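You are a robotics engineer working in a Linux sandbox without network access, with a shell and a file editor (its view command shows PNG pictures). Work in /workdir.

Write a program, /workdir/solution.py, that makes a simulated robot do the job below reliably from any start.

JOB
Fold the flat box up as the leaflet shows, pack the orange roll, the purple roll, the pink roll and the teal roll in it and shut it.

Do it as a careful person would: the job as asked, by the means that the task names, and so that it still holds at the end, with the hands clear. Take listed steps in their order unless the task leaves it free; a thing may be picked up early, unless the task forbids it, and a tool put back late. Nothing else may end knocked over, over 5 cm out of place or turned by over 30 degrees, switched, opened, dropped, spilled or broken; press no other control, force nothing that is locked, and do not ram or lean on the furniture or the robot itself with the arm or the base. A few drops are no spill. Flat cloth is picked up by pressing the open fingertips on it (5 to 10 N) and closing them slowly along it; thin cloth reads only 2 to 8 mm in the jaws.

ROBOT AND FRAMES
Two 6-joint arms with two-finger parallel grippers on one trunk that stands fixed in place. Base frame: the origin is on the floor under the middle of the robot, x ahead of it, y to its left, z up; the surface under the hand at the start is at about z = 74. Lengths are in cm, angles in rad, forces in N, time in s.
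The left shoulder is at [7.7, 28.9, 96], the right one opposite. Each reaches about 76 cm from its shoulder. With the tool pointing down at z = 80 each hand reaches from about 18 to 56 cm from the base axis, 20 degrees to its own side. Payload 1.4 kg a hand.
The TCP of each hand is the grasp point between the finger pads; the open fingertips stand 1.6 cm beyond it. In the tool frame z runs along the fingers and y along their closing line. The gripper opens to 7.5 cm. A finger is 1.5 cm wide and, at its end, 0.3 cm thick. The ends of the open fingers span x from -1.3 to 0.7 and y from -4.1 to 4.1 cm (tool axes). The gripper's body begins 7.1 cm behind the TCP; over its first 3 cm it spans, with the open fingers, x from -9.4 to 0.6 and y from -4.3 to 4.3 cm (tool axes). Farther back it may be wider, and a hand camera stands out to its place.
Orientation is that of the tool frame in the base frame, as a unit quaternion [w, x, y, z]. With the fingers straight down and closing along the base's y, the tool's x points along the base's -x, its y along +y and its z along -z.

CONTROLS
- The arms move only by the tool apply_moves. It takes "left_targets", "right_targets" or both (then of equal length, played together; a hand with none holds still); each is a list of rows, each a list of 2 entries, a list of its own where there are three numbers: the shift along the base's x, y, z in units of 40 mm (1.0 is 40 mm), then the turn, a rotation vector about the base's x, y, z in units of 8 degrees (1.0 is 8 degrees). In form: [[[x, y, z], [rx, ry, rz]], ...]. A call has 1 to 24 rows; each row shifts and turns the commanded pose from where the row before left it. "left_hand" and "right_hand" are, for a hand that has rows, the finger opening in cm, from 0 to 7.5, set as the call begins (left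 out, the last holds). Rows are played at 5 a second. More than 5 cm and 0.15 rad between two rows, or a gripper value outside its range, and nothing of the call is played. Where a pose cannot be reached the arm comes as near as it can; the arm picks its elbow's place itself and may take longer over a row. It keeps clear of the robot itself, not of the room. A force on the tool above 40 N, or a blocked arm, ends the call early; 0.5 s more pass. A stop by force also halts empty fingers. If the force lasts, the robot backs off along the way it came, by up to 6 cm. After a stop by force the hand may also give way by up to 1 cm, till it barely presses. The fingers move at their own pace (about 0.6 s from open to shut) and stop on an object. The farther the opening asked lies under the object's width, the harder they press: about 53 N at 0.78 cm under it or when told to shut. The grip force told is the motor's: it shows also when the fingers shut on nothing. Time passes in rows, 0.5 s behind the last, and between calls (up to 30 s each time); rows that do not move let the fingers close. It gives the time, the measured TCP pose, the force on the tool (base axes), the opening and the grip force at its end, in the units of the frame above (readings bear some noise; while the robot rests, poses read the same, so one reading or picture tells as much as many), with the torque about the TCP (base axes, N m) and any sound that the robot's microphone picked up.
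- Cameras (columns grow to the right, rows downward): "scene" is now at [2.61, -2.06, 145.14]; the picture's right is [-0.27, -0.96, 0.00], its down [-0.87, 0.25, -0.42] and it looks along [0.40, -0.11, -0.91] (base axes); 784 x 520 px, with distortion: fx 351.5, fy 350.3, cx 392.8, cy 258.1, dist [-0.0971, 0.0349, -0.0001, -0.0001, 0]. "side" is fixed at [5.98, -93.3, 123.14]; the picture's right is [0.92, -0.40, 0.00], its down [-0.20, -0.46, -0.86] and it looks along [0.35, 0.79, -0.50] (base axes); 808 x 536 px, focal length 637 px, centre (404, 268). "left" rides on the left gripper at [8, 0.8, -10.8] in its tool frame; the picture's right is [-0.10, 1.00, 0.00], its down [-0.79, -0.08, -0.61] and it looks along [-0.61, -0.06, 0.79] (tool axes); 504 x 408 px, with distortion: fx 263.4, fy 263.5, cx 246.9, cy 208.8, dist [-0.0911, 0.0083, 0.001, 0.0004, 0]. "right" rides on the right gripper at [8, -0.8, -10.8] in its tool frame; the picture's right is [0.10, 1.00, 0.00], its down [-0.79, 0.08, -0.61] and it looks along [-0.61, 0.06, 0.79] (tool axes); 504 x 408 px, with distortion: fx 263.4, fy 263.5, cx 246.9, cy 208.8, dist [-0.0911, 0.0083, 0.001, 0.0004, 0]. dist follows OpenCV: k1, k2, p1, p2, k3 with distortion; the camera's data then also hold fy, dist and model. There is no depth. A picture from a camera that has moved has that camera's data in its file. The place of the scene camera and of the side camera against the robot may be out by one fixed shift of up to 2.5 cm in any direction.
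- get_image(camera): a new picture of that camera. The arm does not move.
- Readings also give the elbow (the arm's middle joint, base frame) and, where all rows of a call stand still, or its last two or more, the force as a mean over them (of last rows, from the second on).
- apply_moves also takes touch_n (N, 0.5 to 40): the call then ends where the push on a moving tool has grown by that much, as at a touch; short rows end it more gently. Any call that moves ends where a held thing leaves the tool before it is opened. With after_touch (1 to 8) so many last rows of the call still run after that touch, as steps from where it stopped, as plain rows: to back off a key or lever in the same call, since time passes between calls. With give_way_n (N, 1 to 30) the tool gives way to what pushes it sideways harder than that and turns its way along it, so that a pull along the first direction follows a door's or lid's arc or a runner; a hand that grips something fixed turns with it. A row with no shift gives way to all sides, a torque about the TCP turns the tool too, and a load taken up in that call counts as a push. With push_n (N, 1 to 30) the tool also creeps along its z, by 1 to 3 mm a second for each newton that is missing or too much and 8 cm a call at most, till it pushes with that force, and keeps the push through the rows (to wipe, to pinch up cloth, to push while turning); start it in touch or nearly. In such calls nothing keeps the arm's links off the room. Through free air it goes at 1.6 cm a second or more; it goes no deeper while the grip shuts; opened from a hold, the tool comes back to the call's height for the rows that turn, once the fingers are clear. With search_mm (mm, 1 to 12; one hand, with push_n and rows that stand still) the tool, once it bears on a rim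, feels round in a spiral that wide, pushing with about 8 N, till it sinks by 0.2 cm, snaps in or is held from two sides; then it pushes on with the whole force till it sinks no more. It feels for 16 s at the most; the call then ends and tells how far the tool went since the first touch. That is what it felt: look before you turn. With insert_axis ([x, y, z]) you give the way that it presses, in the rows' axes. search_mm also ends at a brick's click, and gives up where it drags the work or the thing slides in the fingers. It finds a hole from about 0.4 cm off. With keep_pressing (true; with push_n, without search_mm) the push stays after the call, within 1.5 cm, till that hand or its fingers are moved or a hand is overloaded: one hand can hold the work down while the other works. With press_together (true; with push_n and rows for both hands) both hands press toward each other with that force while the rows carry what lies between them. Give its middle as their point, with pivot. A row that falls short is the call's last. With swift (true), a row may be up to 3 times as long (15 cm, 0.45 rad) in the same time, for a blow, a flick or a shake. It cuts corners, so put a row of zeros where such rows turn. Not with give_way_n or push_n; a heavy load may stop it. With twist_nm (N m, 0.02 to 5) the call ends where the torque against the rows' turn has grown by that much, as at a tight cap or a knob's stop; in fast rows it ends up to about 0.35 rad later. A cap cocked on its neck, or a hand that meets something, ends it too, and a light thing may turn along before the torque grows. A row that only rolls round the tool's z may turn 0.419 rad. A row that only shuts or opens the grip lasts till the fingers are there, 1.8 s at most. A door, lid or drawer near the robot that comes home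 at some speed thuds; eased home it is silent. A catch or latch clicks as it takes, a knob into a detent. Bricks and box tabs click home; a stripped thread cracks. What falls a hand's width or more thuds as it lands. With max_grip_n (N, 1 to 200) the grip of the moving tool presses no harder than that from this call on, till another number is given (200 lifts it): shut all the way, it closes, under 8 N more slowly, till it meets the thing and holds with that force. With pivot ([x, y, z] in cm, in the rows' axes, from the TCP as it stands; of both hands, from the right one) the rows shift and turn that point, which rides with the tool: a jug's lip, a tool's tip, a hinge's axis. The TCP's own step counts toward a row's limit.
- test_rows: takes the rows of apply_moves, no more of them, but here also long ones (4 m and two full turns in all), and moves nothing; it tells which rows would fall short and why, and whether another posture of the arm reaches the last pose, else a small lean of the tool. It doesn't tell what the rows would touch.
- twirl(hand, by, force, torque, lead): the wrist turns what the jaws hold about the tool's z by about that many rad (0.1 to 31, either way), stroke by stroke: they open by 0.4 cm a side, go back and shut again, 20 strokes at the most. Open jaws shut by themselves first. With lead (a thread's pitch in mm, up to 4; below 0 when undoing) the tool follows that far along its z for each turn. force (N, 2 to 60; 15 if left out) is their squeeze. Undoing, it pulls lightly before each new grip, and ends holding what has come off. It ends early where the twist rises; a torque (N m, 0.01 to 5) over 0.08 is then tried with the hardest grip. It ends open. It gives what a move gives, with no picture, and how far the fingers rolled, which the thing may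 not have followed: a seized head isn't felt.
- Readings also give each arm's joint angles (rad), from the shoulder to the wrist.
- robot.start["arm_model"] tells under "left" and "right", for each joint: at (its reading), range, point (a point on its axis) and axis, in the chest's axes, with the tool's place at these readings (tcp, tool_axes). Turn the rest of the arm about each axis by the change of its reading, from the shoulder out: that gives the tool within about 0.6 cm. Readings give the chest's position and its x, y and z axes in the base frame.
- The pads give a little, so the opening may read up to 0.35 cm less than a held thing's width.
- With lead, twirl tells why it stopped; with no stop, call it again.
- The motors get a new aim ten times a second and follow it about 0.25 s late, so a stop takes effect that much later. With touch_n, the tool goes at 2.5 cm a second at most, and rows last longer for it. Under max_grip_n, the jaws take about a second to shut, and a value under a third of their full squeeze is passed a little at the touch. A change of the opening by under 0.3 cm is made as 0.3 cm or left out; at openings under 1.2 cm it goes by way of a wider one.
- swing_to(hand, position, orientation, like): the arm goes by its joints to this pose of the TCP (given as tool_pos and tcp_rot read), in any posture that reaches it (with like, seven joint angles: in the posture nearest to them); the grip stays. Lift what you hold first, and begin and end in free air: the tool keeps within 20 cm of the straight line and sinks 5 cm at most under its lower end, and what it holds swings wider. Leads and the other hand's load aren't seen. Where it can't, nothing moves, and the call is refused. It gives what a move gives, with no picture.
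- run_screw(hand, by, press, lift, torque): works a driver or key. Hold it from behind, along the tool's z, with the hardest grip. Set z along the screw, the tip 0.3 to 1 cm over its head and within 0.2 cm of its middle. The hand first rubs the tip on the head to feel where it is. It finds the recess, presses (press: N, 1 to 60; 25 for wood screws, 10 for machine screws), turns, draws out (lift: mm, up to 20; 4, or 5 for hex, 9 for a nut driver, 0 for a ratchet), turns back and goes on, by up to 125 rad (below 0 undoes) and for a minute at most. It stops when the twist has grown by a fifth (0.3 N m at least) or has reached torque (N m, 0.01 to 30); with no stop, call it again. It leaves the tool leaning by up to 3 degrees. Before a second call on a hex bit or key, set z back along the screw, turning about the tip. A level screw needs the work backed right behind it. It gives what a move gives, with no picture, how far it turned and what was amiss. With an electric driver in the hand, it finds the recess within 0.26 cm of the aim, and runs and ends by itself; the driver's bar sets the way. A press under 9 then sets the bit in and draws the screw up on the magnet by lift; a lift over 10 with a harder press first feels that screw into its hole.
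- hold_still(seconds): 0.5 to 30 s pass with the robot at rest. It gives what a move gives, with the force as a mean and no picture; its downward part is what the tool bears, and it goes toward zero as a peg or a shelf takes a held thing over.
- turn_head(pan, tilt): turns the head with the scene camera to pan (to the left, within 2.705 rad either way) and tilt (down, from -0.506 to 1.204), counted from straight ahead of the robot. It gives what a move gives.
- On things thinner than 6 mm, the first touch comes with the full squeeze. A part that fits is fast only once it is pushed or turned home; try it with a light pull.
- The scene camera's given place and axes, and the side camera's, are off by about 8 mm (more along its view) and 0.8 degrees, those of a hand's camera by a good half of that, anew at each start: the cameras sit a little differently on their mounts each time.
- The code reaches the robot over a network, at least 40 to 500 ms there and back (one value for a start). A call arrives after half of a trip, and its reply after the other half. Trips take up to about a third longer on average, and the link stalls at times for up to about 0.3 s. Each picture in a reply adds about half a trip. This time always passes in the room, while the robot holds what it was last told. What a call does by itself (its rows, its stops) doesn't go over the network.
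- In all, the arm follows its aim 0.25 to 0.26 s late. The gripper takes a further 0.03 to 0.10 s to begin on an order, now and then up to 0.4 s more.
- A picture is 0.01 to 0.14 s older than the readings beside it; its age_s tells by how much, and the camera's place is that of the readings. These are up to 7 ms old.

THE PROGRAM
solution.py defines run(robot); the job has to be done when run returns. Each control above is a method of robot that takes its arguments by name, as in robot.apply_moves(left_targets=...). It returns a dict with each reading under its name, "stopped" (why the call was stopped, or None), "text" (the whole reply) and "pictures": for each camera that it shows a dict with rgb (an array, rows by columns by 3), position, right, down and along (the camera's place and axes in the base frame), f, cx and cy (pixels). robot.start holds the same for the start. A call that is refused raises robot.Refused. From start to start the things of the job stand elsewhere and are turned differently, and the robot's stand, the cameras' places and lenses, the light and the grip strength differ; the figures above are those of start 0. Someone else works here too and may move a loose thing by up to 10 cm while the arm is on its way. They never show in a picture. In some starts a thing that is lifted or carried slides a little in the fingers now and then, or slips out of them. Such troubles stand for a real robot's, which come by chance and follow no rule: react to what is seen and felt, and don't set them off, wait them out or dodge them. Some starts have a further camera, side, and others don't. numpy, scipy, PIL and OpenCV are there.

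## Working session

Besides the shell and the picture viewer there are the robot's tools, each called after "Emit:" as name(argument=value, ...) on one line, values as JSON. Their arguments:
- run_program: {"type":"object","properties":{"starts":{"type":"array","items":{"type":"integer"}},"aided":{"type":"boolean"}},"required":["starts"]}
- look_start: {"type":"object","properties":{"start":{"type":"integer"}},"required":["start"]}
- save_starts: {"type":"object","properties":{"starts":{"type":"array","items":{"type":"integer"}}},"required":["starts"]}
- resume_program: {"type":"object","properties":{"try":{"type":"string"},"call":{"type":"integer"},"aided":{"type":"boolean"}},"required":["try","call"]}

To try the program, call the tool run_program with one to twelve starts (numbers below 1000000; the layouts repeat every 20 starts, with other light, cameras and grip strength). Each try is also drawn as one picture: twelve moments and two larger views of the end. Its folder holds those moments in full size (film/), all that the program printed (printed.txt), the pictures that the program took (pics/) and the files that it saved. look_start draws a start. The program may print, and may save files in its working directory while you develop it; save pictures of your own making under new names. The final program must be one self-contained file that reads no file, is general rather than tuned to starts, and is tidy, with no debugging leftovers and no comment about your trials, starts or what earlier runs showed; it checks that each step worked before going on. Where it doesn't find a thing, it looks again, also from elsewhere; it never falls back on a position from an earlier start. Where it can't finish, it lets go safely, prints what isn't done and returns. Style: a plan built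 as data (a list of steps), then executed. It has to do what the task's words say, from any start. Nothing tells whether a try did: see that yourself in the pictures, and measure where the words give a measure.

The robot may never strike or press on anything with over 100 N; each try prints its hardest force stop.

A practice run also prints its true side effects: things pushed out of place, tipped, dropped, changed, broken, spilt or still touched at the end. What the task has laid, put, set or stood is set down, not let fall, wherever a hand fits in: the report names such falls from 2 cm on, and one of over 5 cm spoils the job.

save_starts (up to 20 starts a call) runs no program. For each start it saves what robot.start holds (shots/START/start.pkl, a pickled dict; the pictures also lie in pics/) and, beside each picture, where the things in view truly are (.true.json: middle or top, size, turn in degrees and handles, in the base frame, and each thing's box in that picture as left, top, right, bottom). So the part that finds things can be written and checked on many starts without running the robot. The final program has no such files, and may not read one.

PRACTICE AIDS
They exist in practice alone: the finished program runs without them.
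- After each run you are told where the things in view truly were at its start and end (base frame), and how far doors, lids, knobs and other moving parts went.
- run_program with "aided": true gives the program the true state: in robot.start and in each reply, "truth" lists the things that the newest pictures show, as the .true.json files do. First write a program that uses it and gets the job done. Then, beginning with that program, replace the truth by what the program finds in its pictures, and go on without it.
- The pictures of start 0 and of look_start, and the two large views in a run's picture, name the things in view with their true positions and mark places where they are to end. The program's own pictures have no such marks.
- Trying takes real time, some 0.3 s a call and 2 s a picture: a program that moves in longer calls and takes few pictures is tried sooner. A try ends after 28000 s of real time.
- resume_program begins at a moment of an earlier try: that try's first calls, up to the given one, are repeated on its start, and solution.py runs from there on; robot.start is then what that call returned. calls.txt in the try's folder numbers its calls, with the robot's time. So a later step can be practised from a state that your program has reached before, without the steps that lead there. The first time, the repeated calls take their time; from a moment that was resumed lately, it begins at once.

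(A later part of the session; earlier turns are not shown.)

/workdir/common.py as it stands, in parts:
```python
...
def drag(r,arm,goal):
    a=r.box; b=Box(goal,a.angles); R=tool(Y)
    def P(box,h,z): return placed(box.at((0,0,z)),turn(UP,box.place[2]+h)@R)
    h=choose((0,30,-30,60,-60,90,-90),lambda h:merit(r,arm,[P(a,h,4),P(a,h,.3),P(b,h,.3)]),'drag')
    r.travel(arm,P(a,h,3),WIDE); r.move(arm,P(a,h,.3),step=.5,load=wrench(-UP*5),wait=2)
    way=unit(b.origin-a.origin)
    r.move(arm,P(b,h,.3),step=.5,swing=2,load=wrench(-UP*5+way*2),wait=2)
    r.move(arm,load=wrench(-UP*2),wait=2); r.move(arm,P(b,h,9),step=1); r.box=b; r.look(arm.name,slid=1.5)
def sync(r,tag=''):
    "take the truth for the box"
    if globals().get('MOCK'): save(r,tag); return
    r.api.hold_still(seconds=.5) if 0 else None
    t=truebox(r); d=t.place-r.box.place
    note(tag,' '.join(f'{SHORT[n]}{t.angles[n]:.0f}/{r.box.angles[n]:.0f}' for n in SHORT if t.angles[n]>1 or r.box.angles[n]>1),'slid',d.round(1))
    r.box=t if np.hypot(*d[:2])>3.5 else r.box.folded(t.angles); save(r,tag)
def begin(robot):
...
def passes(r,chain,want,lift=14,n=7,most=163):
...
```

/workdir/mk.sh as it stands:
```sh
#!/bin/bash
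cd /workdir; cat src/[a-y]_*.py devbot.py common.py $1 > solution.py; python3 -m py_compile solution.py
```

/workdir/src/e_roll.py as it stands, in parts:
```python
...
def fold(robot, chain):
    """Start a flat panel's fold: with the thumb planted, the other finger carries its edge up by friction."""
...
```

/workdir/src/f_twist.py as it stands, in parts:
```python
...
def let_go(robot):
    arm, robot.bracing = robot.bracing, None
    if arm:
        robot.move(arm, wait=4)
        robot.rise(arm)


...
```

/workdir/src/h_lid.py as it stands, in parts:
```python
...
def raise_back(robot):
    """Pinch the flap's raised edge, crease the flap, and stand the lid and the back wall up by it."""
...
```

```bash
cd /workdir; cat src/g_front.py src/h_lid.py; cat devbot.py common.py; cat e34.py
```

```text
# ---------------------------------------------------------------- rolling the front wall over the ears

FRONT = ["front wall", "wall top", "inner wall"]

# The outer finger holds the front wall while the inner one comes over it. Each row: the wall's angle, how far up it
# the outer fingertip is, the hand's roll, its opening, and the outward force and the torque that it exerts.
LIFTING = np.array([(85, 2.9, -58, WIDE, -4.5, 20), (88, 2.7, -66, 6.6, -4, 14), (89, 2.7, -66, 5.8, -4, 14),
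                    (90, 2.7, -66, 5.0, -4, 14), (90, 2.7, -64, 4.3, -4, 14)])
ROLLING = np.array([(90, 2.7, -52, 3.7, -3, 12), (89, 2.7, -38, 3.5, -2, 12), (88, 2.7, -26, 3.4, -1, 12),
                    (88, 2.7, -16, 3.2, 0, 10), (88, 2.2, -5, 3.0, 0, 8)])
CLOSING = np.array([(89, 2.1, 0, opening, -1, 8) for opening in (2.9, 2.5, 2.1, 1.7, 1.35)])
SHEARING = np.array([(90, 2.1, roll, 1 + roll / 30, -1, 8 + 5 * roll) for roll in (0, 4, 8, 12)])


def hold_base(robot, arm, poses):
    """Press the base down with the other hand, out of the way of these poses."""
    holder = robot.other(arm)
    holds = (brace_pose(robot, holder, [(x, y) for x in (0, -3, 3)], joints_of(arm, poses), 20) for y in (0, -2, -4, -6))
    brace(robot, holder, next((hold for hold in holds if hold is not None), None), 20, .15 * robot.box.R[:, 1])


def raise_front(robot):
    """Pinch the inner wall's lifted edge, crease the wall top by it, and then the front wall."""
    closed = vec(6, 47, 12)

    def depth(cut):
        return min(2.2, (cut.edge(cut.rests)[1] + HALF) / cos(25), (cut.widths[-1] - .6) * sin(cut.rests.sum() + 25))

    def pose(cut, angles, back=0):
        return cut.pinch(angles, angles.sum() - 90, depth(cut), back)[0]

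    def curled(roll):
        return vec(9, roll + 71, 10)

    def rate(cut):
        rolls = np.arange(10, 31, 5)
        poses = [cut.pinch(cut.rests, -25, depth(cut), back)[0] for back in (6, 0)] + [pose(cut, vec(52, 48, 0))]
        cut.most = rolls[np.minimum.accumulate(cut.room(poses + [pose(cut, curled(roll)) for roll in rolls], 4, 0, NAMES))[3:] > 0].max(initial=0)
        return cut.most and cut.most + 40 * (cut.arm.name == "left") - abs(cut.lean) / 3 - abs(cut.along)

    cut = choose(sections(robot, FRONT, leans=range(-30, 31, 10)), rate, "raise the front wall")
    arm, deep, over, lifted_wall = cut.arm, depth(cut), curled(cut.most), vec(52, 48, 0)
    note("raise", arm.name, cut.along, cut.lean, cut.flip, cut.most, round(deep, 1))
    hold_base(robot, arm, [pose(cut, closed, 7), pose(cut, over), pose(cut, lifted_wall), pose(cut, lifted_wall, 5)])
    take_edge(robot, cut, -25, deep, closed, 0)

    def bend(angles, force, twist):
        goal = cut.pinch(angles, angles.sum() - 90, deep)[0]
        if arm.margin(arm.joints(*goal)) > 0:
            robot.move(arm, goal, step=.5, swing=5, load=cut.load(goal, cut.corners(angles)[1], force, twist), wait=2)

    for angles in np.linspace(closed, over, 6):
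        bend(angles, (-5, -1.5), 20)
    eased = vec(12, 60, 3)
    bend(eased, (0, 3), 5)
    for angles in np.linspace(eased, lifted_wall, 4)[1:]:
        bend(angles, 4.8 * heading(angles[0] + 90), 0)
    rests = np.maximum(cut.rests, springs_back_to(np.maximum(over, lifted_wall)))
    bend(rests, (0, 0), 0)
    robot.move(arm, grip=4, wait=3)
    robot.move(arm, cut.pinch(rests, rests.sum() - 90, deep, 5)[0], step=1.2)
    robot.box = robot.box.folded(dict(zip(FRONT, rests)))


def roll_front(robot):
    """Raise the front wall with one finger, turn the inner wall down with the other and squeeze the tabs home."""
    rest = robot.box.angles["front wall"]

    def pose(cut, angle, height, roll, opening, *_, back=0):
        tip = height * heading(angle) + HALF * heading(angle - 90)
        corner = (WIDTH["front wall"] + .2) * heading(angle) + HALF * heading(angle - 90)
        tip = tip + heading(roll) * max(0, (corner - tip) @ heading(roll))
        return cut.pose(tip, roll, opening / 2, back)

    start = vec(max(rest - 10, 10), 3.1, -45, WIDE, 0, 0)
    stages = np.vstack([np.linspace(np.r_[rest, start[1:]], LIFTING[0], 4)[1:], LIFTING[1:]])
    stages[:3, 4:] = [(-5.5 * sin(angle), 20) for angle in stages[:3, 0]]

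    def poses(cut):
        return [pose(cut, *start, back=6)] + [pose(cut, *stage) for stage in (start, *stages, *ROLLING, SHEARING[0], SHEARING[-1])]

    def rate(cut):
        room = cut.room(poses(cut), 5, 8, NAMES).min()
        return room if room < 0 else min(room, 1) + 3 * (cut.arm.name == "left") + 2 - abs(cut.lean) / 20 - abs(cut.along) / 5

    cut = choose(sections(robot, FRONT, leans=range(-30, 31, 10)), rate, "roll the front wall")
    arm = cut.arm
    note("roll", arm.name, cut.along, cut.lean, cut.flip)
    hold_base(robot, arm, poses(cut)[::3] + poses(cut)[-1:])
    robot.travel(arm, poses(cut)[0], WIDE)
    robot.look(arm.name)
    cut.aim()
    robot.move(arm, poses(cut)[1], step=1, wait=1)
    robot.settle(arm, .25)
    inward = 0

    def go(stage, push=0, **options):
        """Go to a stage with a downward push; how far outward and upward of it the hand stays."""
        trace(stage, round(inward, 1), round(push, 1))
        goal = pose(cut, *stage)
        load = cut.load(goal, (0, 0), (stage[4] - 1.5 * inward, -push), stage[5] + 5 * inward)
        try:
            robot.move(arm, goal, step=.5, swing=4, load=load, **{"grip": stage[3], "squeeze": 200, "wait": 1, **options})
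        except Stopped:
            pass
        error = arm.now[0] - goal[0] + TIP * (arm.now[1] - goal[1])[:, 2]
        return error @ cut.out, error[2]

    for stage in stages:
        for _ in range(3):
            out = go(stage)[0]
            if stage[0] < 80 or out < .35:
                break
            inward = min(inward + min(out, 1), 2)
        if out > 1.5 and stage[0] > 80:
            raise Failed("the front wall does not rise")
    push = 0
    for stage in ROLLING:
        for _ in range(9 if stage[1] < 2.5 else 2):
            up = go(stage, push)[1]
            if up < .3:
                break
            push = min(push + min(3 * up, 2.5), 22)
    if up > .6:
        raise Failed("the inner wall does not go down")
    save(robot, "down")
    push, inward = push / 2 * (up > -1), 0
    for stage in CLOSING:
        for _ in range(3):
            up = go(stage, push)[1]
            push = np.clip(push + np.clip(2 * up, -2, 2), -2, 15)
            if up < .4:
                break
    save(robot, "caged")
    for stage in SHEARING:
        go(stage, 4, grip=0, squeeze=22, wait=2 if stage[2] else 5)
    robot.move(arm, grip=3, load=arm.load * [1, 1, 1, 0, 0, 0], wait=3)
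    robot.move(arm, wait=2)
    robot.rise(arm, 6)
    robot.box = robot.box.folded(dict.fromkeys(FRONT + ["far side", "near side", "far front ear", "near front ear"], 90))


def press_home(robot):
    """Press on the wall top with both fingertips until the inner wall's tabs click into their slots."""
    arm = robot.arms["right"]
    let_go(robot)
    options = [placed(robot.box.at((0, 8.2, 4.3)), tool(robot.box.R[:, 0], 0, lean, flip)) for lean in (0, -15, 15) for flip in (1, -1)]
    pose = choose(options, lambda p: min(1, merit(robot, arm, [p, lifted(p, 5)], other=False)) * -p[1][2, 2] ** 9, "press the wall top")
    robot.make_way(arm, [pose, lifted(pose, 5)])
    robot.travel(arm, lifted(pose, 5), WIDE)
    robot.look(arm.name)
    pose = placed(robot.box.at((0, 8.2, 4.3)), pose[1])
    robot.move(arm, lifted(pose, 1), wait=1)
    robot.settle(arm, .2)
    pose = lifted(pose, robot.land(arm, pose))
    for force in (5, 10, 15, 20, 24, 28):
        robot.move(arm, pose, load=wrench(-UP * force, TIP * pose[1][:, 2]), wait=1)
    robot.move(arm, wait=4)
    robot.rise(arm)


# ---------------------------------------------------------------- the back wall and the lid
# The lid has no catch. The flap is creased only so far that it still springs against the inner wall, which holds the lid.

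LID_CREASE, FLAP_EDGE, WALL_TOP = -12.58, -31.95, 4.22
TUCKED = 102
AJAR = 69


def carried(pose, before, after, name):
    """Where a pose gets to that rides on a panel."""
    k = NAMES.index(name)
    Q = after.turns[k] @ before.turns[k].T
    return after.shifts[k] + Q @ (pose[0] - before.shifts[k]), Q @ pose[1]


def raise_back(robot):
    """Pinch the flap's raised edge, crease the flap, and stand the lid and the back wall up by it."""
    over, eased = vec(100), vec(58)
    first = np.clip(robot.box.angles["flap"] - 40, -25, 0)

    def depth(cut):
        return min(2.2, (cut.edge(cut.rests)[1] + HALF) / cos(first), (cut.widths[-1] - .6) * sin(cut.rests.sum() - first))

    def lifting(cut, most, back=0):
        pose = cut.pinch(eased, eased[0] - 90, deep, back)[0]
        boxes = [robot.box.folded({"back wall": wall, "lid": wall / 10}) for wall in np.arange(0, most + 1, 7.)]
        return [carried(pose, robot.box, box, "lid") for box in boxes]

    def rate(cut):
        poses = [cut.pinch(start, first, deep, back)[0] for back in (6, 0)] + [cut.pinch(over, over[0] - 90, deep)[0]]
        room = np.minimum(cut.room(poses + lifting(cut, 63), 3, also=family("back wall")),
                          np.r_[1, 1, 1, cut.room(lifting(cut, 63, 4), 3, also=family("back wall"))])
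        cut.most = 7 * (np.argmax(np.r_[room, -1] < 0) - 4)
        return cut.most - 40 - abs(cut.lean) / 4 - abs(cut.along)

    cuts = sections(robot, ["flap"], leans=range(-30, 31, 10))
    start, deep = cuts[0].rests, depth(cuts[0])
    cut = choose(cuts, rate, "raise the back wall")
    arm, holder = cut.arm, robot.other(cut.arm)
    note("back", arm.name, cut.along, cut.lean, cut.flip, cut.most, round(deep, 1))
    passing = joints_of(arm, lifting(cut, cut.most)[::2] + lifting(cut, cut.most, 4)[-1:])
    holds = (brace_pose(robot, holder, [(x, y) for x in (0, -3, 3)], passing, 8) for y in (1, 4))
    brace(robot, holder, next((hold for hold in holds if hold is not None), None), 8)
    closed = vec(90 + first)
    take_edge(robot, cut, first, deep, closed, 3)
    steer(robot, cut, closed, over, deep, 3, wait=2)
    steer(robot, cut, over, eased, deep, 0)
    path, away = lifting(cut, cut.most), lifting(cut, cut.most, 4)
    for i in range(0, len(path), 4):
        robot.move(arm, *path[i:i + 4], swing=4, wait=1)
    wall = springs_back_to(cut.most) + 5
    back = int(wall / 7) + 1
    robot.move(arm, *path[:back - 1:-1], swing=4, wait=1)
    robot.move(arm, grip=3, wait=3)
    robot.move(arm, away[back], step=1.2)
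    robot.box = robot.box.folded({"flap": eased[0], "back wall": wall, "lid": 4})
    let_go(robot)


def on_lid(box, wall, lid, along, roll, lean, flip, gap=0):
    """The open hand behind the lid with its front fingertip along from the lid's crease, and the load that closes the lid."""
    box = box.folded({"back wall": wall, "lid": lid})
    gap += max(0, (WIDTH["lid"] - along) * np.tan(np.radians(110 - wall - lid - roll)))
    tip = box.on("lid", (0, LID_CREASE - along, -HALF - gap))
    pose = placed(tip, tool(box.R[:, 1], roll, lean, flip), (.55 * np.sign(lean * flip), flip * (WIDE / 2 + HALF), TIP))
    return pose, wrench(box.turns[NAMES.index("lid")][:, 2] * 18 / along * (wall > 85), tip - pose[0])


def astride_back(lid):
    """The wall's and the lid's angles, the front fingertip's place and the roll, with the rear fingertip on the back wall."""
    alongs = np.arange(4, 9, .02)
    spans = vec(.2, 1.4) + alongs[:, None] * heading(90 - lid) + HALF * heading(180 - lid)
    i = np.abs(np.linalg.norm(spans, axis=1) - WIDE - HALF).argmin()
    return 90, lid, alongs[i], np.degrees(np.arctan2(spans[i, 1], spans[i, 0]))


def against_flap(box, lid, flap, gap=0):
    """The open hand with its fingers' slanted edges upright against the flap's edge, clear of the wall top."""
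    overhang = max(90 - lid - (TUCKED - 90), 0)
    edge = box.folded({"back wall": 90, "lid": lid, "flap": flap}).on("flap", (0, FLAP_EDGE, -HALF))
    upward = turn(box.R[:, 0], overhang) @ UP
    corner = edge + upward * max(-1.4, TABLE + WALL_TOP + .9 - edge[2]) + box.R[:, 1] * gap
    return placed(corner, tool(box.R[:, 0], 0, overhang - 45), (-.55, 0, TIP))


def shut_lid(robot):
    """One hand brings the lid down and backs the box, while the other pushes the flap in behind the inner wall."""
    arm, helper = robot.arms["right"], robot.arms["left"]
    wall, lid = (robot.box.angles[name] for name in ("back wall", "lid"))
    seat = astride_back(AJAR)
    stages = [(a, lid, 14, 35) for a in np.linspace(wall, 88, 5)]
    stages += [(90, a, np.interp(a, (12, 46), (14, 4.8)), 33) for a in np.linspace(lid + 6, 60, 9)] + [seat]

    def sweep(style):
        first = on_lid(robot.box, *stages[0], *style, 2.5)[0]
        return [(first[0] - 5 * first[1][:, 2], first[1]), first] + [on_lid(robot.box, *stage, *style)[0] for stage in stages]

    def rate(style):
        poses = sweep(style) + [on_lid(robot.box, *astride_back(90), *style)[0]]
        return min(1, merit(robot, arm, poses, other=False)) * (100 - abs(style[0]))

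    style = choose([(lean, flip) for lean in range(-30, 31, 10) for flip in (1, -1)], rate, "shut the lid")
    note("shut", style)
    later = [robot.box.folded({"back wall": 90, "lid": a}) for a in (45, 60, AJAR + 4)]
    hold = brace_pose(robot, helper, [(x, 8.3, WALL_TOP) for x in (0, -4, 4)], joints_of(arm, sweep(style)[::3] + sweep(style)[-1:]), 10, later)
    brace(robot, helper, hold, 10)
    robot.travel(arm, sweep(style)[0], WIDE)
    robot.look(arm.name, {"back wall": (wall - 15, wall + 15), "lid": (0, lid + 12)})
    robot.move(arm, sweep(style)[1], step=1, wait=1)
    for stage in stages:
        pose, load = on_lid(robot.box, *stage, *style)
        robot.move(arm, pose, load=load, step=.8, wait=1)
    forward = robot.box.R[:, 1]
    robot.move(arm, load=load + wrench(3 * forward), wait=3)
    robot.move(arm, load=load, wait=2)
    robot.box = robot.box.folded({"back wall": 90, "lid": AJAR})
    save(robot, "ajar")
    tuck_flap(robot, style)


def tuck_flap(robot, style):
    arm, helper = robot.arms["right"], robot.arms["left"]
    flap = robot.box.angles["flap"]
    robot.bracing = None
    robot.move(helper, wait=3)
    p, R = helper.pose(helper.goal)
    ready = against_flap(robot.box, AJAR, flap, 3.5)
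    robot.move(helper, (p + UP * 1.5 + robot.box.R[:, 1], R), (p + UP * 3 + 4 * robot.box.R[:, 1], R), step=1)
    robot.travel(helper, lifted(ready, 1), WIDE)
    held = robot.box
    snap(robot, robot.look(helper.name, {"lid": (AJAR - 10, AJAR + 10), "flap": (flap - 15, flap + 15)}))
    box, (lid, flap) = robot.box, (robot.box.angles[name] for name in ("lid", "flap"))
    note("tuck", round(lid), round(flap))
    forward = box.R[:, 1]
    robot.move(helper, against_flap(box, lid, flap, .5), step=.8, wait=1)
    robot.settle(helper, .25)

    def both(now, flap, push, drag=0, gap=0):
        pose, load = on_lid(held, *astride_back(now + AJAR - lid), *style)
        rear = wrench(push * forward, pose[1] @ vec(0, -style[1] * WIDE / 2, TIP))
        pushing = against_flap(box, now, flap, gap)
        paths = {each.name: np.linspace(each.goal, each.joints(*goal), 4)[1:] for each, goal in ((arm, pose), (helper, pushing))}
        trace(round(now), round(flap), push)
        robot.play(paths, loads={"right": load * (1 + drag) + rear, "left": wrench(-push * forward, pushing[1] @ vec(-.55, 0, TIP))}, wait=1)

    for share in (0, .25, .5, .75, 1):
        both(lid, flap + (TUCKED - flap) * share, 2 + 6 * share)
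    for now in np.linspace(lid, 85, 6)[1:]:
        both(now, TUCKED, 8, 2)
    both(85, 90, 3, 2)
    both(85, 90, 0, 2, 2)
    for drag in (2, 4, 6):
        both(91, 90, 0, drag, 3)
    robot.api.get_image(camera="scene")
    robot.move(arm, wait=4)
    robot.rise(arm, 8)
    robot.box = robot.box.folded({"back wall": 90, "lid": 90, "flap": 88})

# ======== dev harness
import pickle,glob,sys,traceback
np.set_printoptions(precision=2,suppress=True,linewidth=200)
TRUE={'left side':'far side','right side':'near side','left front ear':'far front ear','right front ear':'near front ear','left back ear':'far back ear','right back ear':'near back ear','left lid wing':'far wing','right lid wing':'near wing','lid flap':'flap'}
class Api:
    def __init__(s,r): s.r=r; s.start=r.start; s.T={}; s.n=0; s.t=r.start['time_s']; s.see(r.start); s.ex=None; s.keys=set()
    def see(s,o):
        s.fresh=set()
        for t in o.get('truth') or []:
            n=t['name'].replace('flat box ',''); n=TRUE.get(n,n); s.T[n]=t; s.fresh.add(n)
    def __getattr__(s,name):
        def f(**k):
            s.k=k; o=getattr(s.r,name)(**k); s.n+=1; s.see(o); s.t=o.get('time_s',s.t); s.o=o
            if o.get('stopped'): print('STOP',s.n,o['stopped'][:110])
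            ex=[l for l in o['text'].split('\n') if l.split(':')[0] not in o and l.strip()] if name=='apply_moves' else s.ex
            if ex and ex!=s.ex: print('TEXT',s.n,[l[:200] for l in ex[:3]])
            s.ex=ex
            for key in o:
                if key not in s.start and key not in('stopped','text','truth','heard','taken') and 'stop' not in key and 'mean' not in key and 'allow' not in key and (key not in s.keys or 'reach' in key): s.keys.add(key); print('KEY',s.n,key,str(o[key])[:200])
            if o.get('heard'): print('HEARD',s.n,o['heard'])
            return o
        return f
HIST={}
def save(r,tag=''):
    st=dict(arms={h:{k:v for k,v in a.__dict__.items()} for h,a in r.arms.items()},box=r.box and (r.box.place,r.box.angles),rest={k:v for k,v in r.__dict__.items() if k not in('api','arms','box','seen','bracing')},bracing=r.bracing and r.bracing.name,n=r.api.n,T=r.api.T)
    HIST[r.api.t]=pickle.dumps(st); pickle.dump(HIST,open('state.pkl','wb'))
    if tag: print(f'== {tag}: call {r.api.n}')
def boot(robot):
    if robot.start['time_s']==0: r=Robot(Api(robot))
    else:
        r=Robot.__new__(Robot); r.api=Api(robot); r.arms={h:Arm.__new__(Arm) for h in HANDS}
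        H=pickle.load(open(glob.glob(f'/workdir/runs/{RESUME}*/state.pkl')[0],'rb')); HIST.update({t:v for t,v in H.items() if t<=robot.start['time_s']+.7})
        st=pickle.loads(HIST[max(HIST)]); assert abs(max(HIST)-robot.start['time_s'])<1.5,(max(HIST),robot.start['time_s'])
        for h,a in st['arms'].items(): r.arms[h].__dict__.update({'unsure':False,**a})
        r.clicks=0; r.box=st['box'] and Box(*st['box']); r.__dict__.update(st['rest']); r.bracing=r.arms.get(st.get('bracing')); r.api.n=st['n']; r.api.T={**st['T'],**r.api.T}
    globals()["CUR"]=r; return r
def truebox(r):
    T=r.api.T; b=T['flat box']
    return Box([*b['centre'][:2],(b['yaw']+360)%360-180],{n:T[n]['now'] if n in T else 0. for n in NAMES[1:]})
def say(r,tag,arm=None,parts=(),extra=''):
    T=r.api.T; out=f'{r.api.n} {tag}:'
    if arm:
        p,R=arm.now; g=arm.pose(arm.goal)
        out+=f' dp{((p-g[0])@r.box.R).round(1)} dr{(np.degrees(rotation_vector(R@g[1].T))@r.box.R).round(0)} F{(arm.felt[:3]@r.box.R).round(0)} o{arm.opening:.2f} g{arm.squeeze:.0f}'
    out+=' | '+' '.join(f"{n}={T[n]['now']:.0f}{'' if n in r.api.fresh else '*'}/{r.box.angles[n]:.0f}" for n in parts if n in T)
    if 'flat box' in T: b=truebox(r); out+=f" B{b.place[:2]}{b.place[2]:.0f}/{r.box.place.round(1)}"
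    print(out,extra)
_bf=best_fit
def best_fit(view,box,prior,loose,ranges):
    if not globals().get('MOCK') and 'flat box' in CUR.api.T:
        d={k:v for k,v in view.__dict__.items() if k not in('brown','light')}
        pickle.dump((d,box.place,box.angles,prior,loose,ranges,truebox(CUR).angles,CUR.api.fresh),open(f'look_{CUR.api.n:03d}.pkl','wb'))
    return _bf(view,box,prior,loose,ranges)
SHORT={'far side':'fs','near side':'ns','far front ear':'ffe','near front ear':'nfe','far back ear':'fbe','near back ear':'nbe','front wall':'fw','wall top':'wt','inner wall':'iw','back wall':'bw','lid':'lid','far wing':'fwg','near wing':'nwg','flap':'flap'}
_take=Robot.take; LAST={}
def V(v,d=1): return ','.join(f'{x:.{d}f}'.replace('-0.0','0.0') if d else str(int(round(x))) for x in v)
def take(r,reply):
    _take(r,reply); api=r.api; fr=[f for f in traceback.extract_stack()[:-1] if f.name not in('play','move','<module>')][-1]
    out=f'{api.n} {fr.name}:{fr.lineno}'; B=r.box.R if r.box else np.eye(3)
    for h,a in r.arms.items():
        if h+'_targets' in api.k or api.k.get('hand')==h:
            p,R=a.now; g=a.pose(a.goal)
            out+=f' {h[0].upper()}{len(api.k.get(h+"_targets",[]))} e{V((p+TIP*R[:,2]-g[0]-TIP*g[1][:,2])@B)} r{V(np.degrees(rotation_vector(R@g[1].T))@B,0)} F{V(a.felt[:3]@B,0)} T{V(a.felt[3:]@B,0)} o{a.opening:.1f}g{a.squeeze:.0f}'
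            d=np.linalg.norm(a.told[0]-a.reading[0])
            if d>6: out+=f' d{d:.0f}/{np.linalg.norm(rotation_vector(a.told[1]@a.reading[1].T)):.2f}/{np.abs(a.joints(*a.told)-a.joints(*a.reading)).max():.2f}'
    ch=[n for n in SHORT if n in api.T and abs(api.T[n]['now']-LAST.get(n,0))>.9]; LAST.update({n:api.T[n]['now'] for n in ch})
    out+=' | '+' '.join(f'{SHORT[n]}{LAST[n]:.0f}' for n in ch)
    if 'flat box' in api.T:
        b=truebox(r).place
        if np.abs((b-LAST.get('b',0))*[1,1,.3]).max()>.25: out+=' B'+V(b); LAST['b']=b
    open('log.txt','a').write(out+'\n'); return reply
Robot.take=take
def note(*a): print(*a); print('#',*a,file=open('log.txt','a'))
def snap(r,fit,name=None):
    view,box=fit.view,fit.box
    s=1.3; im=cv2.resize(view.rgb[:,:,::-1],None,fx=s,fy=s); P,N,O=card_edges(view,box)
    if len(P):
        off,ok=edge_offsets(view,P,N,3)
        for u,o,k in zip(view.project(P),off,ok): cv2.circle(im,tuple(int(v) for v in (u+.5)*s),1,(0,255,0) if k and abs(o)<1.5 else (0,0,255),-1)
    cv2.imwrite(f'fit_{r.api.n:03d}{name or ""}.png',im)
def trace(*a): print('#',*a,file=open('log.txt','a'))
def probe(r,arm):
    "hand pose against the box, seen by its own camera"
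    if globals().get('MOCK'): return
    view=r.view(arm.name); box=r.box.folded(truebox(r).angles)
    fit=_bf(view,box,np.diag(vec(.8,.8,.5,.04,.04,.04)**2),{},{}); snap(r,fit)
    p,R=arm.now; Q=fit.view.R@view.R.T; p=fit.view.eye+Q@(p-view.eye); R=Q@R
    tips=[(p+R@vec(0,s*arm.opening/2,TIP)-box.origin)@box.R for s in (1,-1)]
    trace('probe tips',V(tips[0],2),V(tips[1],2),'z',V(R[:,2]@box.R,2),'shift',V(fit.change[:3]@box.R),V(np.degrees(fit.change[3:])@box.R),f'{fit.agree}/{fit.count}')
def calibrate(r,arm,spots):
    for (x,y,z),head,roll,lean in spots:
        opts=[placed(r.box.at((x+dx,y+dy,z)),tool(turn(UP,head+dh)@Y,roll,lean+dl)) for dx in (0,-4,4) for dy in (0,5) for dh in (0,-25,25) for dl in (0,-15,-30,-45,15)]
        ok=[o for o in opts if merit(r,arm,[o])>1]
        r.travel(arm,ok[0],WIDE); f=r.look(arm.name,slid=0); snap(r,f)
        note('cal',arm.name,f'{np.degrees(arm.offset).round(1)} {f.change[:3]} {np.degrees(f.change[3:]).round(1)} {f.agree}/{f.count}')
def drag(r,arm,goal):
    a=r.box; b=Box(goal,a.angles); R=tool(Y)
    def P(box,h,z): return placed(box.at((0,0,z)),turn(UP,box.place[2]+h)@R)
    h=choose((0,30,-30,60,-60,90,-90),lambda h:merit(r,arm,[P(a,h,4),P(a,h,.3),P(b,h,.3)]),'drag')
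    r.travel(arm,P(a,h,3),WIDE); r.move(arm,P(a,h,.3),step=.5,load=wrench(-UP*5),wait=2)
    way=unit(b.origin-a.origin)
    r.move(arm,P(b,h,.3),step=.5,swing=2,load=wrench(-UP*5+way*2),wait=2)
    r.move(arm,load=wrench(-UP*2),wait=2); r.move(arm,P(b,h,9),step=1); r.box=b; r.look(arm.name,slid=1.5)
def sync(r,tag=''):
    "take the truth for the box"
    if globals().get('MOCK'): save(r,tag); return
    r.api.hold_still(seconds=.5) if 0 else None
    t=truebox(r); d=t.place-r.box.place
    note(tag,' '.join(f'{SHORT[n]}{t.angles[n]:.0f}/{r.box.angles[n]:.0f}' for n in SHORT if t.angles[n]>1 or r.box.angles[n]>1),'slid',d.round(1))
    r.box=t if np.hypot(*d[:2])>3.5 else r.box.folded(t.angles); save(r,tag)
def begin(robot):
    r=boot(robot); R=r.arms['right']; L=r.arms['left']
    if not r.box:
        r.box=truebox(r); r.doubt[:3,:3]=np.diag(vec(1,1,2)**2)
        r.leaflet=vec(r.api.T['label roll tray']['centre'][0]+17,0,74),vec(-.866,0,.5)
        r.low_things=[(vec(*t['centre']),3.5,76.8) for n,t in r.api.T.items() if n.endswith(' roll')]
        r.park(R)
        calibrate(r,L,[((0,6,14),-50,0,-15),((0,8,9),0,-20,0),((0,8,9),-110,15,-20)]); r.park(L)
        calibrate(r,R,[((2,0,16),0,0,0),((0,-4,8),90,15,0),((-2,-8,8),-60,-20,0),((0,-18,9),0,15,-20)])
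        drag(r,R,(38.5,-17,-5)); save(r,'dragged')
    return r,R,L
def passes(r,chain,want,lift=14,n=7,most=163):
    for i in range(n):
        a=sum(r.box.angles[c] for c in chain)
        if a>=want: return
        if a<lift: fold(r,chain)
        elif a<55: curl(r,chain)
        else: flatten(r,chain,most); most+=5
        sync(r,'pass')
    raise Failed(str(chain))
RESUME="082"
def run(robot):
    r,R,L=begin(robot)
    try:
        for n in ('far front ear','near front ear','near back ear'): fold_ear(r,n); sync(r,'ear')
        let_go(r); sync(r,'ears')
        for i in range(7):
            if sum(r.box.angles[c] for c in FRONT)>=15: break
            fold(r,FRONT[1:]); sync(r,'pass')
        raise_front(r); sync(r,'raised')
        roll_front(r); sync(r,'rolled')
        press_home(r); sync(r,'home')
        for n in ('far wing','near wing'): passes(r,[n],88,most=168)
        while r.box.angles['flap']<14: fold(r,['flap']); sync(r,'pass')
        raise_back(r); sync(r,'back')
    except Failed as e: print('FAILED',e)
```

```bash
cd /workdir; cat mock.py dw.py cc.sh c.sh; cat > e37.py <<'E'
RESUME="088"
def run(robot):
    r,R,L=begin(robot)
    try:
        let_go(r)
        drag(r,R,(42,-16,5)); sync(r,'dragged')
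        for n in ('far wing','near wing'): passes(r,[n],88,most=168,n=10)
        for i in range(8):
            if r.box.angles['flap']>=14: break
            fold(r,['flap']); sync(r,'pass')
        raise_back(r); sync(r,'back')
    except Failed as e: print('FAILED',e)
E
./mk.sh e37.py; time python3 mock.py 18 578 2>&1 | tail -30
```

```text
"""Dry run without physics: renders the box that the program believes in. usage: mock.py start | mock.py run call"""
import sys,pickle,json,glob,os,copy,numpy as np,cv2
from scipy.spatial.transform import Rotation as Rt
G={'__name__':'sol'}; exec(compile(open('/workdir/solution.py').read(),'solution.py','exec'),G)
def frames():
    import types
    f=sys._getframe()
    while f: yield types.SimpleNamespace(name=f.f_code.co_name,f_locals=f.f_locals); f=f.f_back
class Mock:
    Refused=Exception
    def __init__(s,i):
        s.start=st=pickle.load(open(f'/workdir/shots/{i}/start.pkl','rb')); T={}
        for f in glob.glob(f'/workdir/shots/{i}/pics/*.true.json'):
            for t in json.load(open(f))['things']: T[t['name']]=t
        st['truth']=list(T.values()); s.o={k:copy.deepcopy(v) for k,v in st.items() if k not in('pictures','truth','arm_model')}; s.o['text']=''
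        s.P={h:(np.array(st[h+'_tool_pos']),Rt.from_quat(np.roll(st[h+'_tcp_rot'],-1)).as_matrix()) for h in('left','right')}
    def reply(s):
        r=G.get('CUR')
        for h,a in r.arms.items():
            p,R=a.pose(a.aim); s.P[h]=p,R; s.o[h+'_tool_pos']=list(p); s.o[h+'_tcp_rot']=list(np.roll(Rt.from_matrix(R).as_quat(),1)); s.o[h+"_force"]=[0,0,8 if any(f.name=='land' and f.f_locals.get('height',1)<.1 for f in frames()) else 0]; s.o[h+'_torque']=[0,0,0]
        s.o['time_s']+=1; s.o['stopped']=None; return dict(s.o)
    def apply_moves(s,**k):
        for h in s.P:
            if h+'_hand' in k: assert h+'_targets' in k; s.o[h+'_opening']=next((f.f_locals['opening'] for f in frames() if 0),k[h+'_hand'])
            s.o[h+'_opening']=next((f.f_locals['opening']-.25 for f in frames() if f.name=='fold' and h+'_targets' in k and 'waits' in f.f_locals and not any(g.name=='lift_thumb' for g in frames())),s.o[h+'_opening'])
            assert len(k.get(h+'_targets',[]))<=24 and np.isfinite(np.array(k.get(h+'_targets',[0]))).all()
        if os.environ.get('OFF'):
            for h,a in G['CUR'].arms.items():
                if h+'_targets' in k:
                    p,R=a.pose(a.aim); o=a.told[0]-p; l=getattr(s,h,o*0); setattr(s,h,o)
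                    if np.linalg.norm(o)>3: print(G['CUR'].api.n+1,len(k[h+'_targets']),o.round(1),'%.1f d%.1f rot%.0f'%(np.linalg.norm(o),np.linalg.norm(o-l),np.degrees(np.linalg.norm(G['rotation_vector'](a.told[1]@R.T)))))
        return s.reply()
    def swing_to(s,**k): return s.reply()
    def hold_still(s,**k): return s.reply()
    def get_image(s,camera):
        r=G['CUR']; pic=dict(s.start['pictures'][camera])
        if camera in s.P:
            a=r.arms[camera]; p,R=a.pose(a.aim); C=R@a.camera[1]; pic.update(position=p+R@a.camera[0],right=C[:,0],down=C[:,1],along=C[:,2])
            if len(a.mounts)<5: a.mounts=[np.zeros(3)]*5
        v=G['View'](pic); W,H=v.size
        if camera in s.P: p,R=a.pose(a.aim+a.offset); v.eye,v.R=p+R@(a.camera[0]+np.median(a.mounts,0)),R@a.camera[1]
        im=np.full((H*2,W*2,3),120,'u1'); b=r.box; Q=[]
        for n,pn in G['PANELS'].items():
            o=np.array(pn[3]); o=np.concatenate([np.linspace(x,y,8)[:-1] for x,y in zip(o,np.roll(o,-1,0))]); F=[b.on(n,np.c_[o,o[:,0]*0+z]) for z in(.15,-.15)]
            F.sort(key=lambda f:-np.linalg.norm(f.mean(0)-v.eye)); Q.append((n!='base',abs(b.angles.get(n,0))>5,-np.linalg.norm(F[0].mean(0)-v.eye),F))
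        px=lambda P:np.int32(v.project(P)*2+1)
        for q in sorted(Q,key=lambda q:q[:3]):
            cv2.fillPoly(im,[px(q[3][0])],(50,45,40) if q[1] else (170,135,95)); cv2.fillPoly(im,[px(q[3][1])],(170,135,95))
            if not q[0]:
                for sl in G['SLOTS']: cv2.fillPoly(im,[px(b.on('base',np.c_[sl,[.15]*4]))],(60,60,60))
        pic['rgb']=cv2.resize(im,(int(W),int(H)),interpolation=cv2.INTER_AREA); return dict(pictures={camera:pic},text='',time_s=s.o['time_s'])
os.makedirs('/tmp/mock',exist_ok=True); os.chdir('/tmp/mock'); G['MOCK']=True
m=Mock(int(sys.argv[1]))
if len(sys.argv)>2:
    H=pickle.load(open(glob.glob(f'/workdir/runs/{G["RESUME"]}*/state.pkl')[0],'rb')); t=[t for t,v in H.items() if pickle.loads(v)['n']==int(sys.argv[2])][0]
    m.start['time_s']=m.o['time_s']=t; m.start['truth']=[]
G['run'](m)
"all of src with a saved state: r=state('082',call)"
import pickle,glob,json,sys,time
for f in sorted(glob.glob('/workdir/src/[a-y]_*.py')): exec(open(f).read())
np.set_printoptions(precision=2,suppress=True,linewidth=190)
def note(*a): print(*a)
def trace(*a): pass
def state(run,call=None):
    H=pickle.load(open(glob.glob(f'/workdir/runs/{run}*/state.pkl')[0],'rb')); S=[pickle.loads(H[t]) for t in sorted(H)]
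    st=[s for s in S if call is None or s['n']<=call][-1]
    r=Robot.__new__(Robot); r.arms={h:Arm.__new__(Arm) for h in HANDS}
    for h,a in st['arms'].items(): r.arms[h].__dict__.update({'unsure':False,**a})
    r.box=Box(*st['box']); r.__dict__.update(st['rest']); r.bracing=None
    return r,r.arms['right'],r.arms['left']
#!/bin/bash
W=${W:-165} ./c.sh $1 $2 $3 | grep -vE "^[0-9]+ (land|settle|travel|recover|brace|rise|let_go)" | sed -E 's/ d[0-9./]+//'
#!/bin/bash
# compact log with the trace comment at the end of each line
./l.sh $1 $2 $3 | awk '/^#/{m=$0; gsub(/ +/," ",m); next}{print $0, m; m=""}' | sed -E 's/:[0-9]+ / /' | cut -c1-${W:-170}
== dragged: call 585
thumb ['far wing'] right -3 0 1 38.0 rest 1 inset 3.5 depth 0.0
== pass: call 607
curl ['far wing'] right -1.5 0 1 (np.float64(-5.0), np.float64(65.0)) 1.5
== pass: call 627
thumb ['far wing'] right 0 0 1 38.0 rest 85 inset 4.6 depth 1.9
== pass: call 650
thumb ['near wing'] right 0 0 1 33.0 rest 0 inset 3.5 depth 0.0
== pass: call 673
curl ['near wing'] right -3 20 1 (np.float64(-5.0), np.float64(40.0)) 1.6
== pass: call 691
thumb ['near wing'] right 0 0 1 33.0 rest 70 inset 4.6 depth 1.9
== pass: call 711
thumb ['flap'] right 0 0 -1 38.0 rest -1 inset 3.5 depth 0.0
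== pass: call 732
back right 0 10 -1 63 1.6
brace left [-3.   1.   0.3] [-0.  -0.5 -0.9]
== back: call 766
real	0m16.698s
user	0m23.429s
sys	0m0.918s
```

Emit:
resume_program(try="088_start18", call=578, aided=true)

```text
start 18: the program ran to its end; ended at 1283 s after 225 calls; force stops 0; side effects: none; picture: runs/089_start18/film.png
truly, at the start (base frame, cm): flat box middle [39.5, -10.4, 74.1], turned 173.0 degrees; orange roll middle [35.6, 22.7, 75.5], turned -141.0 degrees; flat box inside top [39.4, -10.5, 74.3], turned 173.0 degrees; purple roll middle [35.4, 14.1, 75.5], turned -106.0 degrees; pink roll middle [44.2, 22.6, 75.5], turned -71.0 degrees; teal roll middle [44.0, 14.0, 75.5], turned -36.0 degrees; flat box right side middle [29.4, -9.2, 74.1], turned to 0.0 degrees (shut 90.0, open 0.0); flat box right front ear middle [30.7, 1.5, 74.1], turned to 0.0 degrees (shut 90.0, open 0.0); label roll tray middle [39.8, 18.4, 74.6], turned -91.0 degrees; flat box right back ear middle [28.2, -19.7, 74.1], turned to 0.0 degrees (shut 90.0, open 0.0); flat box front wall middle [40.7, 0.2, 74.1], turned to -0.0 degrees (shut 90.0, open 0.0); flat box wall top middle [40.9, 2.5, 74.1], turned to 0.0 degrees (shut 90.0, open 0.0); flat box back wall middle [38.2, -20.9, 74.1], turned to -0.0 degrees (shut 90.0, open 0.0); flat box inner wall middle [41.2, 4.7, 74.1], turned to 0.0 degrees (shut 90.0, open 0.0); flat box right lid wing middle [27.9, -30.2, 74.1], turned to 0.0 degrees (shut 90.0, open 0.0); flat box left side middle [49.5, -11.5, 74.1], turned to 0.0 degrees (shut 90.0, open 0.0)
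truly, at the end (base frame, cm): flat box middle [38.5, -16.3, 74.1], turned 168.0 degrees; flat box inside top [38.5, -16.5, 74.3], turned 168.0 degrees; purple roll middle [35.4, 14.1, 75.5], turned -106.0 degrees; pink roll middle [44.2, 22.6, 75.5], turned -71.0 degrees; teal roll middle [44.0, 14.0, 75.5], turned -36.0 degrees; flat box right side middle [30.5, -14.7, 76.1], turned to 89.0 degrees (shut 90.0, open 0.0); flat box wall top middle [40.2, -8.1, 78.0], turned to 90.9 degrees (shut 90.0, open 0.0); flat box inner wall middle [40.1, -8.5, 76.1], turned to 88.1 degrees (shut 90.0, open 0.0); flat box right front ear middle [34.5, -7.0, 76.1], turned to 89.5 degrees (shut 90.0, open 0.0); flat box front wall middle [40.2, -7.8, 76.1], turned to 89.2 degrees (shut 90.0, open 0.0); flat box right back ear middle [31.0, -23.3, 76.1], turned to 89.0 degrees (shut 90.0, open 0.0); flat box left side middle [46.5, -18.0, 76.1], turned to 89.0 degrees (shut 90.0, open 0.0); flat box left front ear middle [45.8, -9.3, 76.1], turned to 89.5 degrees (shut 90.0, open 0.0); flat box back wall middle [36.4, -26.7, 74.6], turned to 13.7 degrees (shut 90.0, open 0.0); flat box left back ear middle [42.6, -25.8, 76.1], turned to 86.5 degrees (shut 90.0, open 0.0); flat box lid flap middle [32.6, -44.9, 79.7], turned to 47.6 degrees (shut 90.0, open 0.0)
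truly, parts that move: flat box right side turns from 90 (shut) to 0 (open) degrees: 0 at the start, 0 to 89.8 on the way, 89 at the end; flat box right front ear turns from 90 (shut) to 0 (open) degrees: 0 at the start, 0 to 121.4 on the way, 89.5 at the end; flat box right back ear turns from 90 (shut) to 0 (open) degrees: 0 at the start, 0 to 90.8 on the way, 89 at the end; flat box front wall turns from 90 (shut) to 0 (open) degrees: -0 at the start, -0 to 93.5 on the way, 89.2 at the end; flat box wall top turns from 90 (shut) to 0 (open) degrees: 0 at the start, 0 to 95.8 on the way, 90.9 at the end; flat box back wall turns from 90 (shut) to 0 (open) degrees: -0 at the start, -0.2 to 55 on the way, 13.7 at the end; flat box inner wall turns from 90 (shut) to 0 (open) degrees: 0 at the start, 0 to 109.7 on the way, 88.1 at the end; flat box right lid wing turns from 90 (shut) to 0 (open) degrees: 0 at the start, 0 to 172 on the way, 96.1 at the end
dragged fs89/87 ns89/86 ffe90/90 nfe90/90 fbe86/86 nbe89/90 fw89/90 wt91/91 iw88/88 slid [-0.5 -1.  -1.9]
== dragged: call 585
thumb ['far wing'] right 0 0 1 38.0 rest 1 inset 3.5 depth 0.0
pass fs89/89 ns89/89 ffe90/90 nfe90/90 fbe86/86 nbe89/89 fw89/89 wt91/91 iw88/88 fwg16/16 slid [-0.8 -0.7 -3.6]
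== pass: call 607
curl ['far wing'] right 0 0 1 (np.float64(-10.0), np.float64(60.0)) 0.9
pass fs89/89 ns89/89 ffe90/90 nfe90/90 fbe86/86 nbe89/89 fw89/89 wt91/91 iw88/88 fwg78/82 nwg0/1 flap0/1 slid [-0.6 -1.3 -2.1]
== pass: call 630
thumb ['far wing'] right 0 0 1 38.0 rest 78 inset 4.6 depth 1.9
pass fs89/89 ns89/89 ffe90/90 nfe90/90 fbe86/86 nbe89/89 fw89/89 wt91/91 iw88/88 fwg93/93 slid [-0.9 -0.7 -1.2]
== pass: call 655
thumb ['near wing'] right 0 0 1 38.0 rest 0 inset 3.5 depth 0.0
pass fs89/90 ns89/89 ffe90/90 nfe90/90 fbe86/87 nbe89/89 fw89/89 wt91/91 iw88/88 fwg93/92 nwg20/16 slid [-0.5 -0.9 -1. ]
== pass: call 679
curl ['near wing'] right -1.5 10 1 (np.float64(-15.0), np.float64(45.0)) 1.1
pass fs89/88 ns89/89 ffe90/90 nfe90/90 fbe86/86 nbe89/89 fw89/89 wt91/91 iw88/88 fwg93/90 nwg60/73 slid [-1.  -1.2 -2.5]
== pass: call 697
thumb ['near wing'] right 0 0 1 38.0 rest 60 inset 4.6 depth 1.9
pass fs89/89 ns89/87 ffe90/90 nfe90/90 fbe86/86 nbe89/89 fw89/89 wt91/91 iw88/88 fwg93/91 nwg87/93 slid [-0.5 -0.9 -1.9]
== pass: call 722
thumb ['near wing'] right 0 0 1 38.0 rest 87 inset 4.6 depth 1.9
pass fs89/89 ns89/89 ffe90/90 nfe90/90 fbe86/86 nbe89/89 fw89/89 wt91/91 iw88/88 fwg93/92 nwg96/96 slid [-1.8 -0.6 -2.4]
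== pass: call 746
thumb ['flap'] right 0 0 -1 38.0 rest 0 inset 3.5 depth 0.0
pass fs89/90 ns89/89 ffe90/90 nfe90/90 fbe86/86 nbe89/89 fw89/89 wt91/91 iw88/88 fwg93/91 nwg96/102 flap19/16 slid [-0.7 -0.2 -1.9]
== pass: call 767
back right 0 20 -1 63 1.1
brace left [-3.   1.   0.3] [ 0.4 -0.4 -0.8]
back fs89/90 ns89/89 ffe90/90 nfe90/90 fbe86/86 nbe89/89 fw89/89 wt91/91 iw88/88 bw14/35 lid6/4 fwg93/93 nwg96/94 flap57/58 slid [-1.  -0.1 -3.4]
== back: call 803
```

```bash
cd /workdir; ./cc.sh 780 803 089; ls runs/089*/film runs/089*/pics | head -40
```

```text
782 take_edge R6 e-0.5,-0.2,-0.3 r-1,1,-1 F-1,1,2 T3,8,3 o3.4g0 |  
788 take_edge R5 e0.0,0.4,0.4 r2,0,-1 F-1,0,4 T27,-10,8 o0.4g59 | flap45 
789 take_edge R4 e0.1,0.3,0.0 r1,0,-1 F2,-2,2 T22,-13,-5 o0.3g59 | flap54 
790 take_edge R4 e0.1,-0.1,-0.3 r0,0,-1 F3,-1,2 T12,-13,-7 o0.2g59 | flap61 
791 steer R4 e0.1,0.2,-0.2 r0,-1,0 F3,-2,3 T12,19,2 o0.2g59 | flap78 
792 steer R6 e0.1,0.5,-0.1 r1,-1,-1 F1,0,5 T16,-13,-1 o0.2g59 | flap94 
793 steer R4 e0.0,0.3,-0.1 r0,0,-1 F-2,1,1 T0,-13,-17 o0.2g58 | flap82 
794 steer R4 e0.0,0.2,0.0 r0,0,-1 F-1,2,1 T2,16,-1 o0.2g59 | flap68 B38.7,-16.4,-10.0 
795 steer R4 e-0.1,0.2,0.0 r0,0,-1 F-2,4,1 T2,14,3 o0.2g59 | flap55 
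796 raise_back R8 e0.3,0.3,0.0 r1,-1,0 F3,-1,-1 T5,-27,-2 o0.2g59 | lid12 flap53 B38.7,-16.4,-11.0 
797 raise_back R9 e0.0,0.3,-0.3 r0,0,0 F-1,-2,-2 T9,1,2 o0.2g59 | bw40 lid14 flap56 
798 raise_back R5 e-0.1,0.1,-0.2 r0,0,0 F-1,-2,-1 T5,5,12 o0.2g59 | bw55 flap58 
799 raise_back R8 e-0.3,0.3,-0.1 r0,0,-2 F2,0,1 T-5,-19,-23 o0.2g59 | bw40 lid6 flap57 B38.5,-16.3,-12.0 
800 raise_back R4 e-0.2,0.4,-0.1 r0,0,0 F1,1,1 T-2,2,-6 o3.0g0 | bw14 
801 raise_back R4 e-0.1,0.4,-0.2 r0,0,0 F1,-1,-2 T2,-2,7 o3.0g0 |  
runs/089_start18/film:
00_843s.png
01_889s.png
02_937s.png
03_937s.png
04_986s.png
05_1039s.png
06_1094s.png
07_1152s.png
08_1212s.png
09_1212s.png
10_1277s.png
11_1283s.png

runs/089_start18/pics:
646_right.json
646_right.png
648_right.json
648_right.png
671_right.json
671_right.png
694_right.json
694_right.png
721_right.json
721_right.png
745_right.json
745_right.png
763_right.json
763_right.png
789_right.json
789_right.png
813_right.json
813_right.png
847_right.json
847_right.png
```

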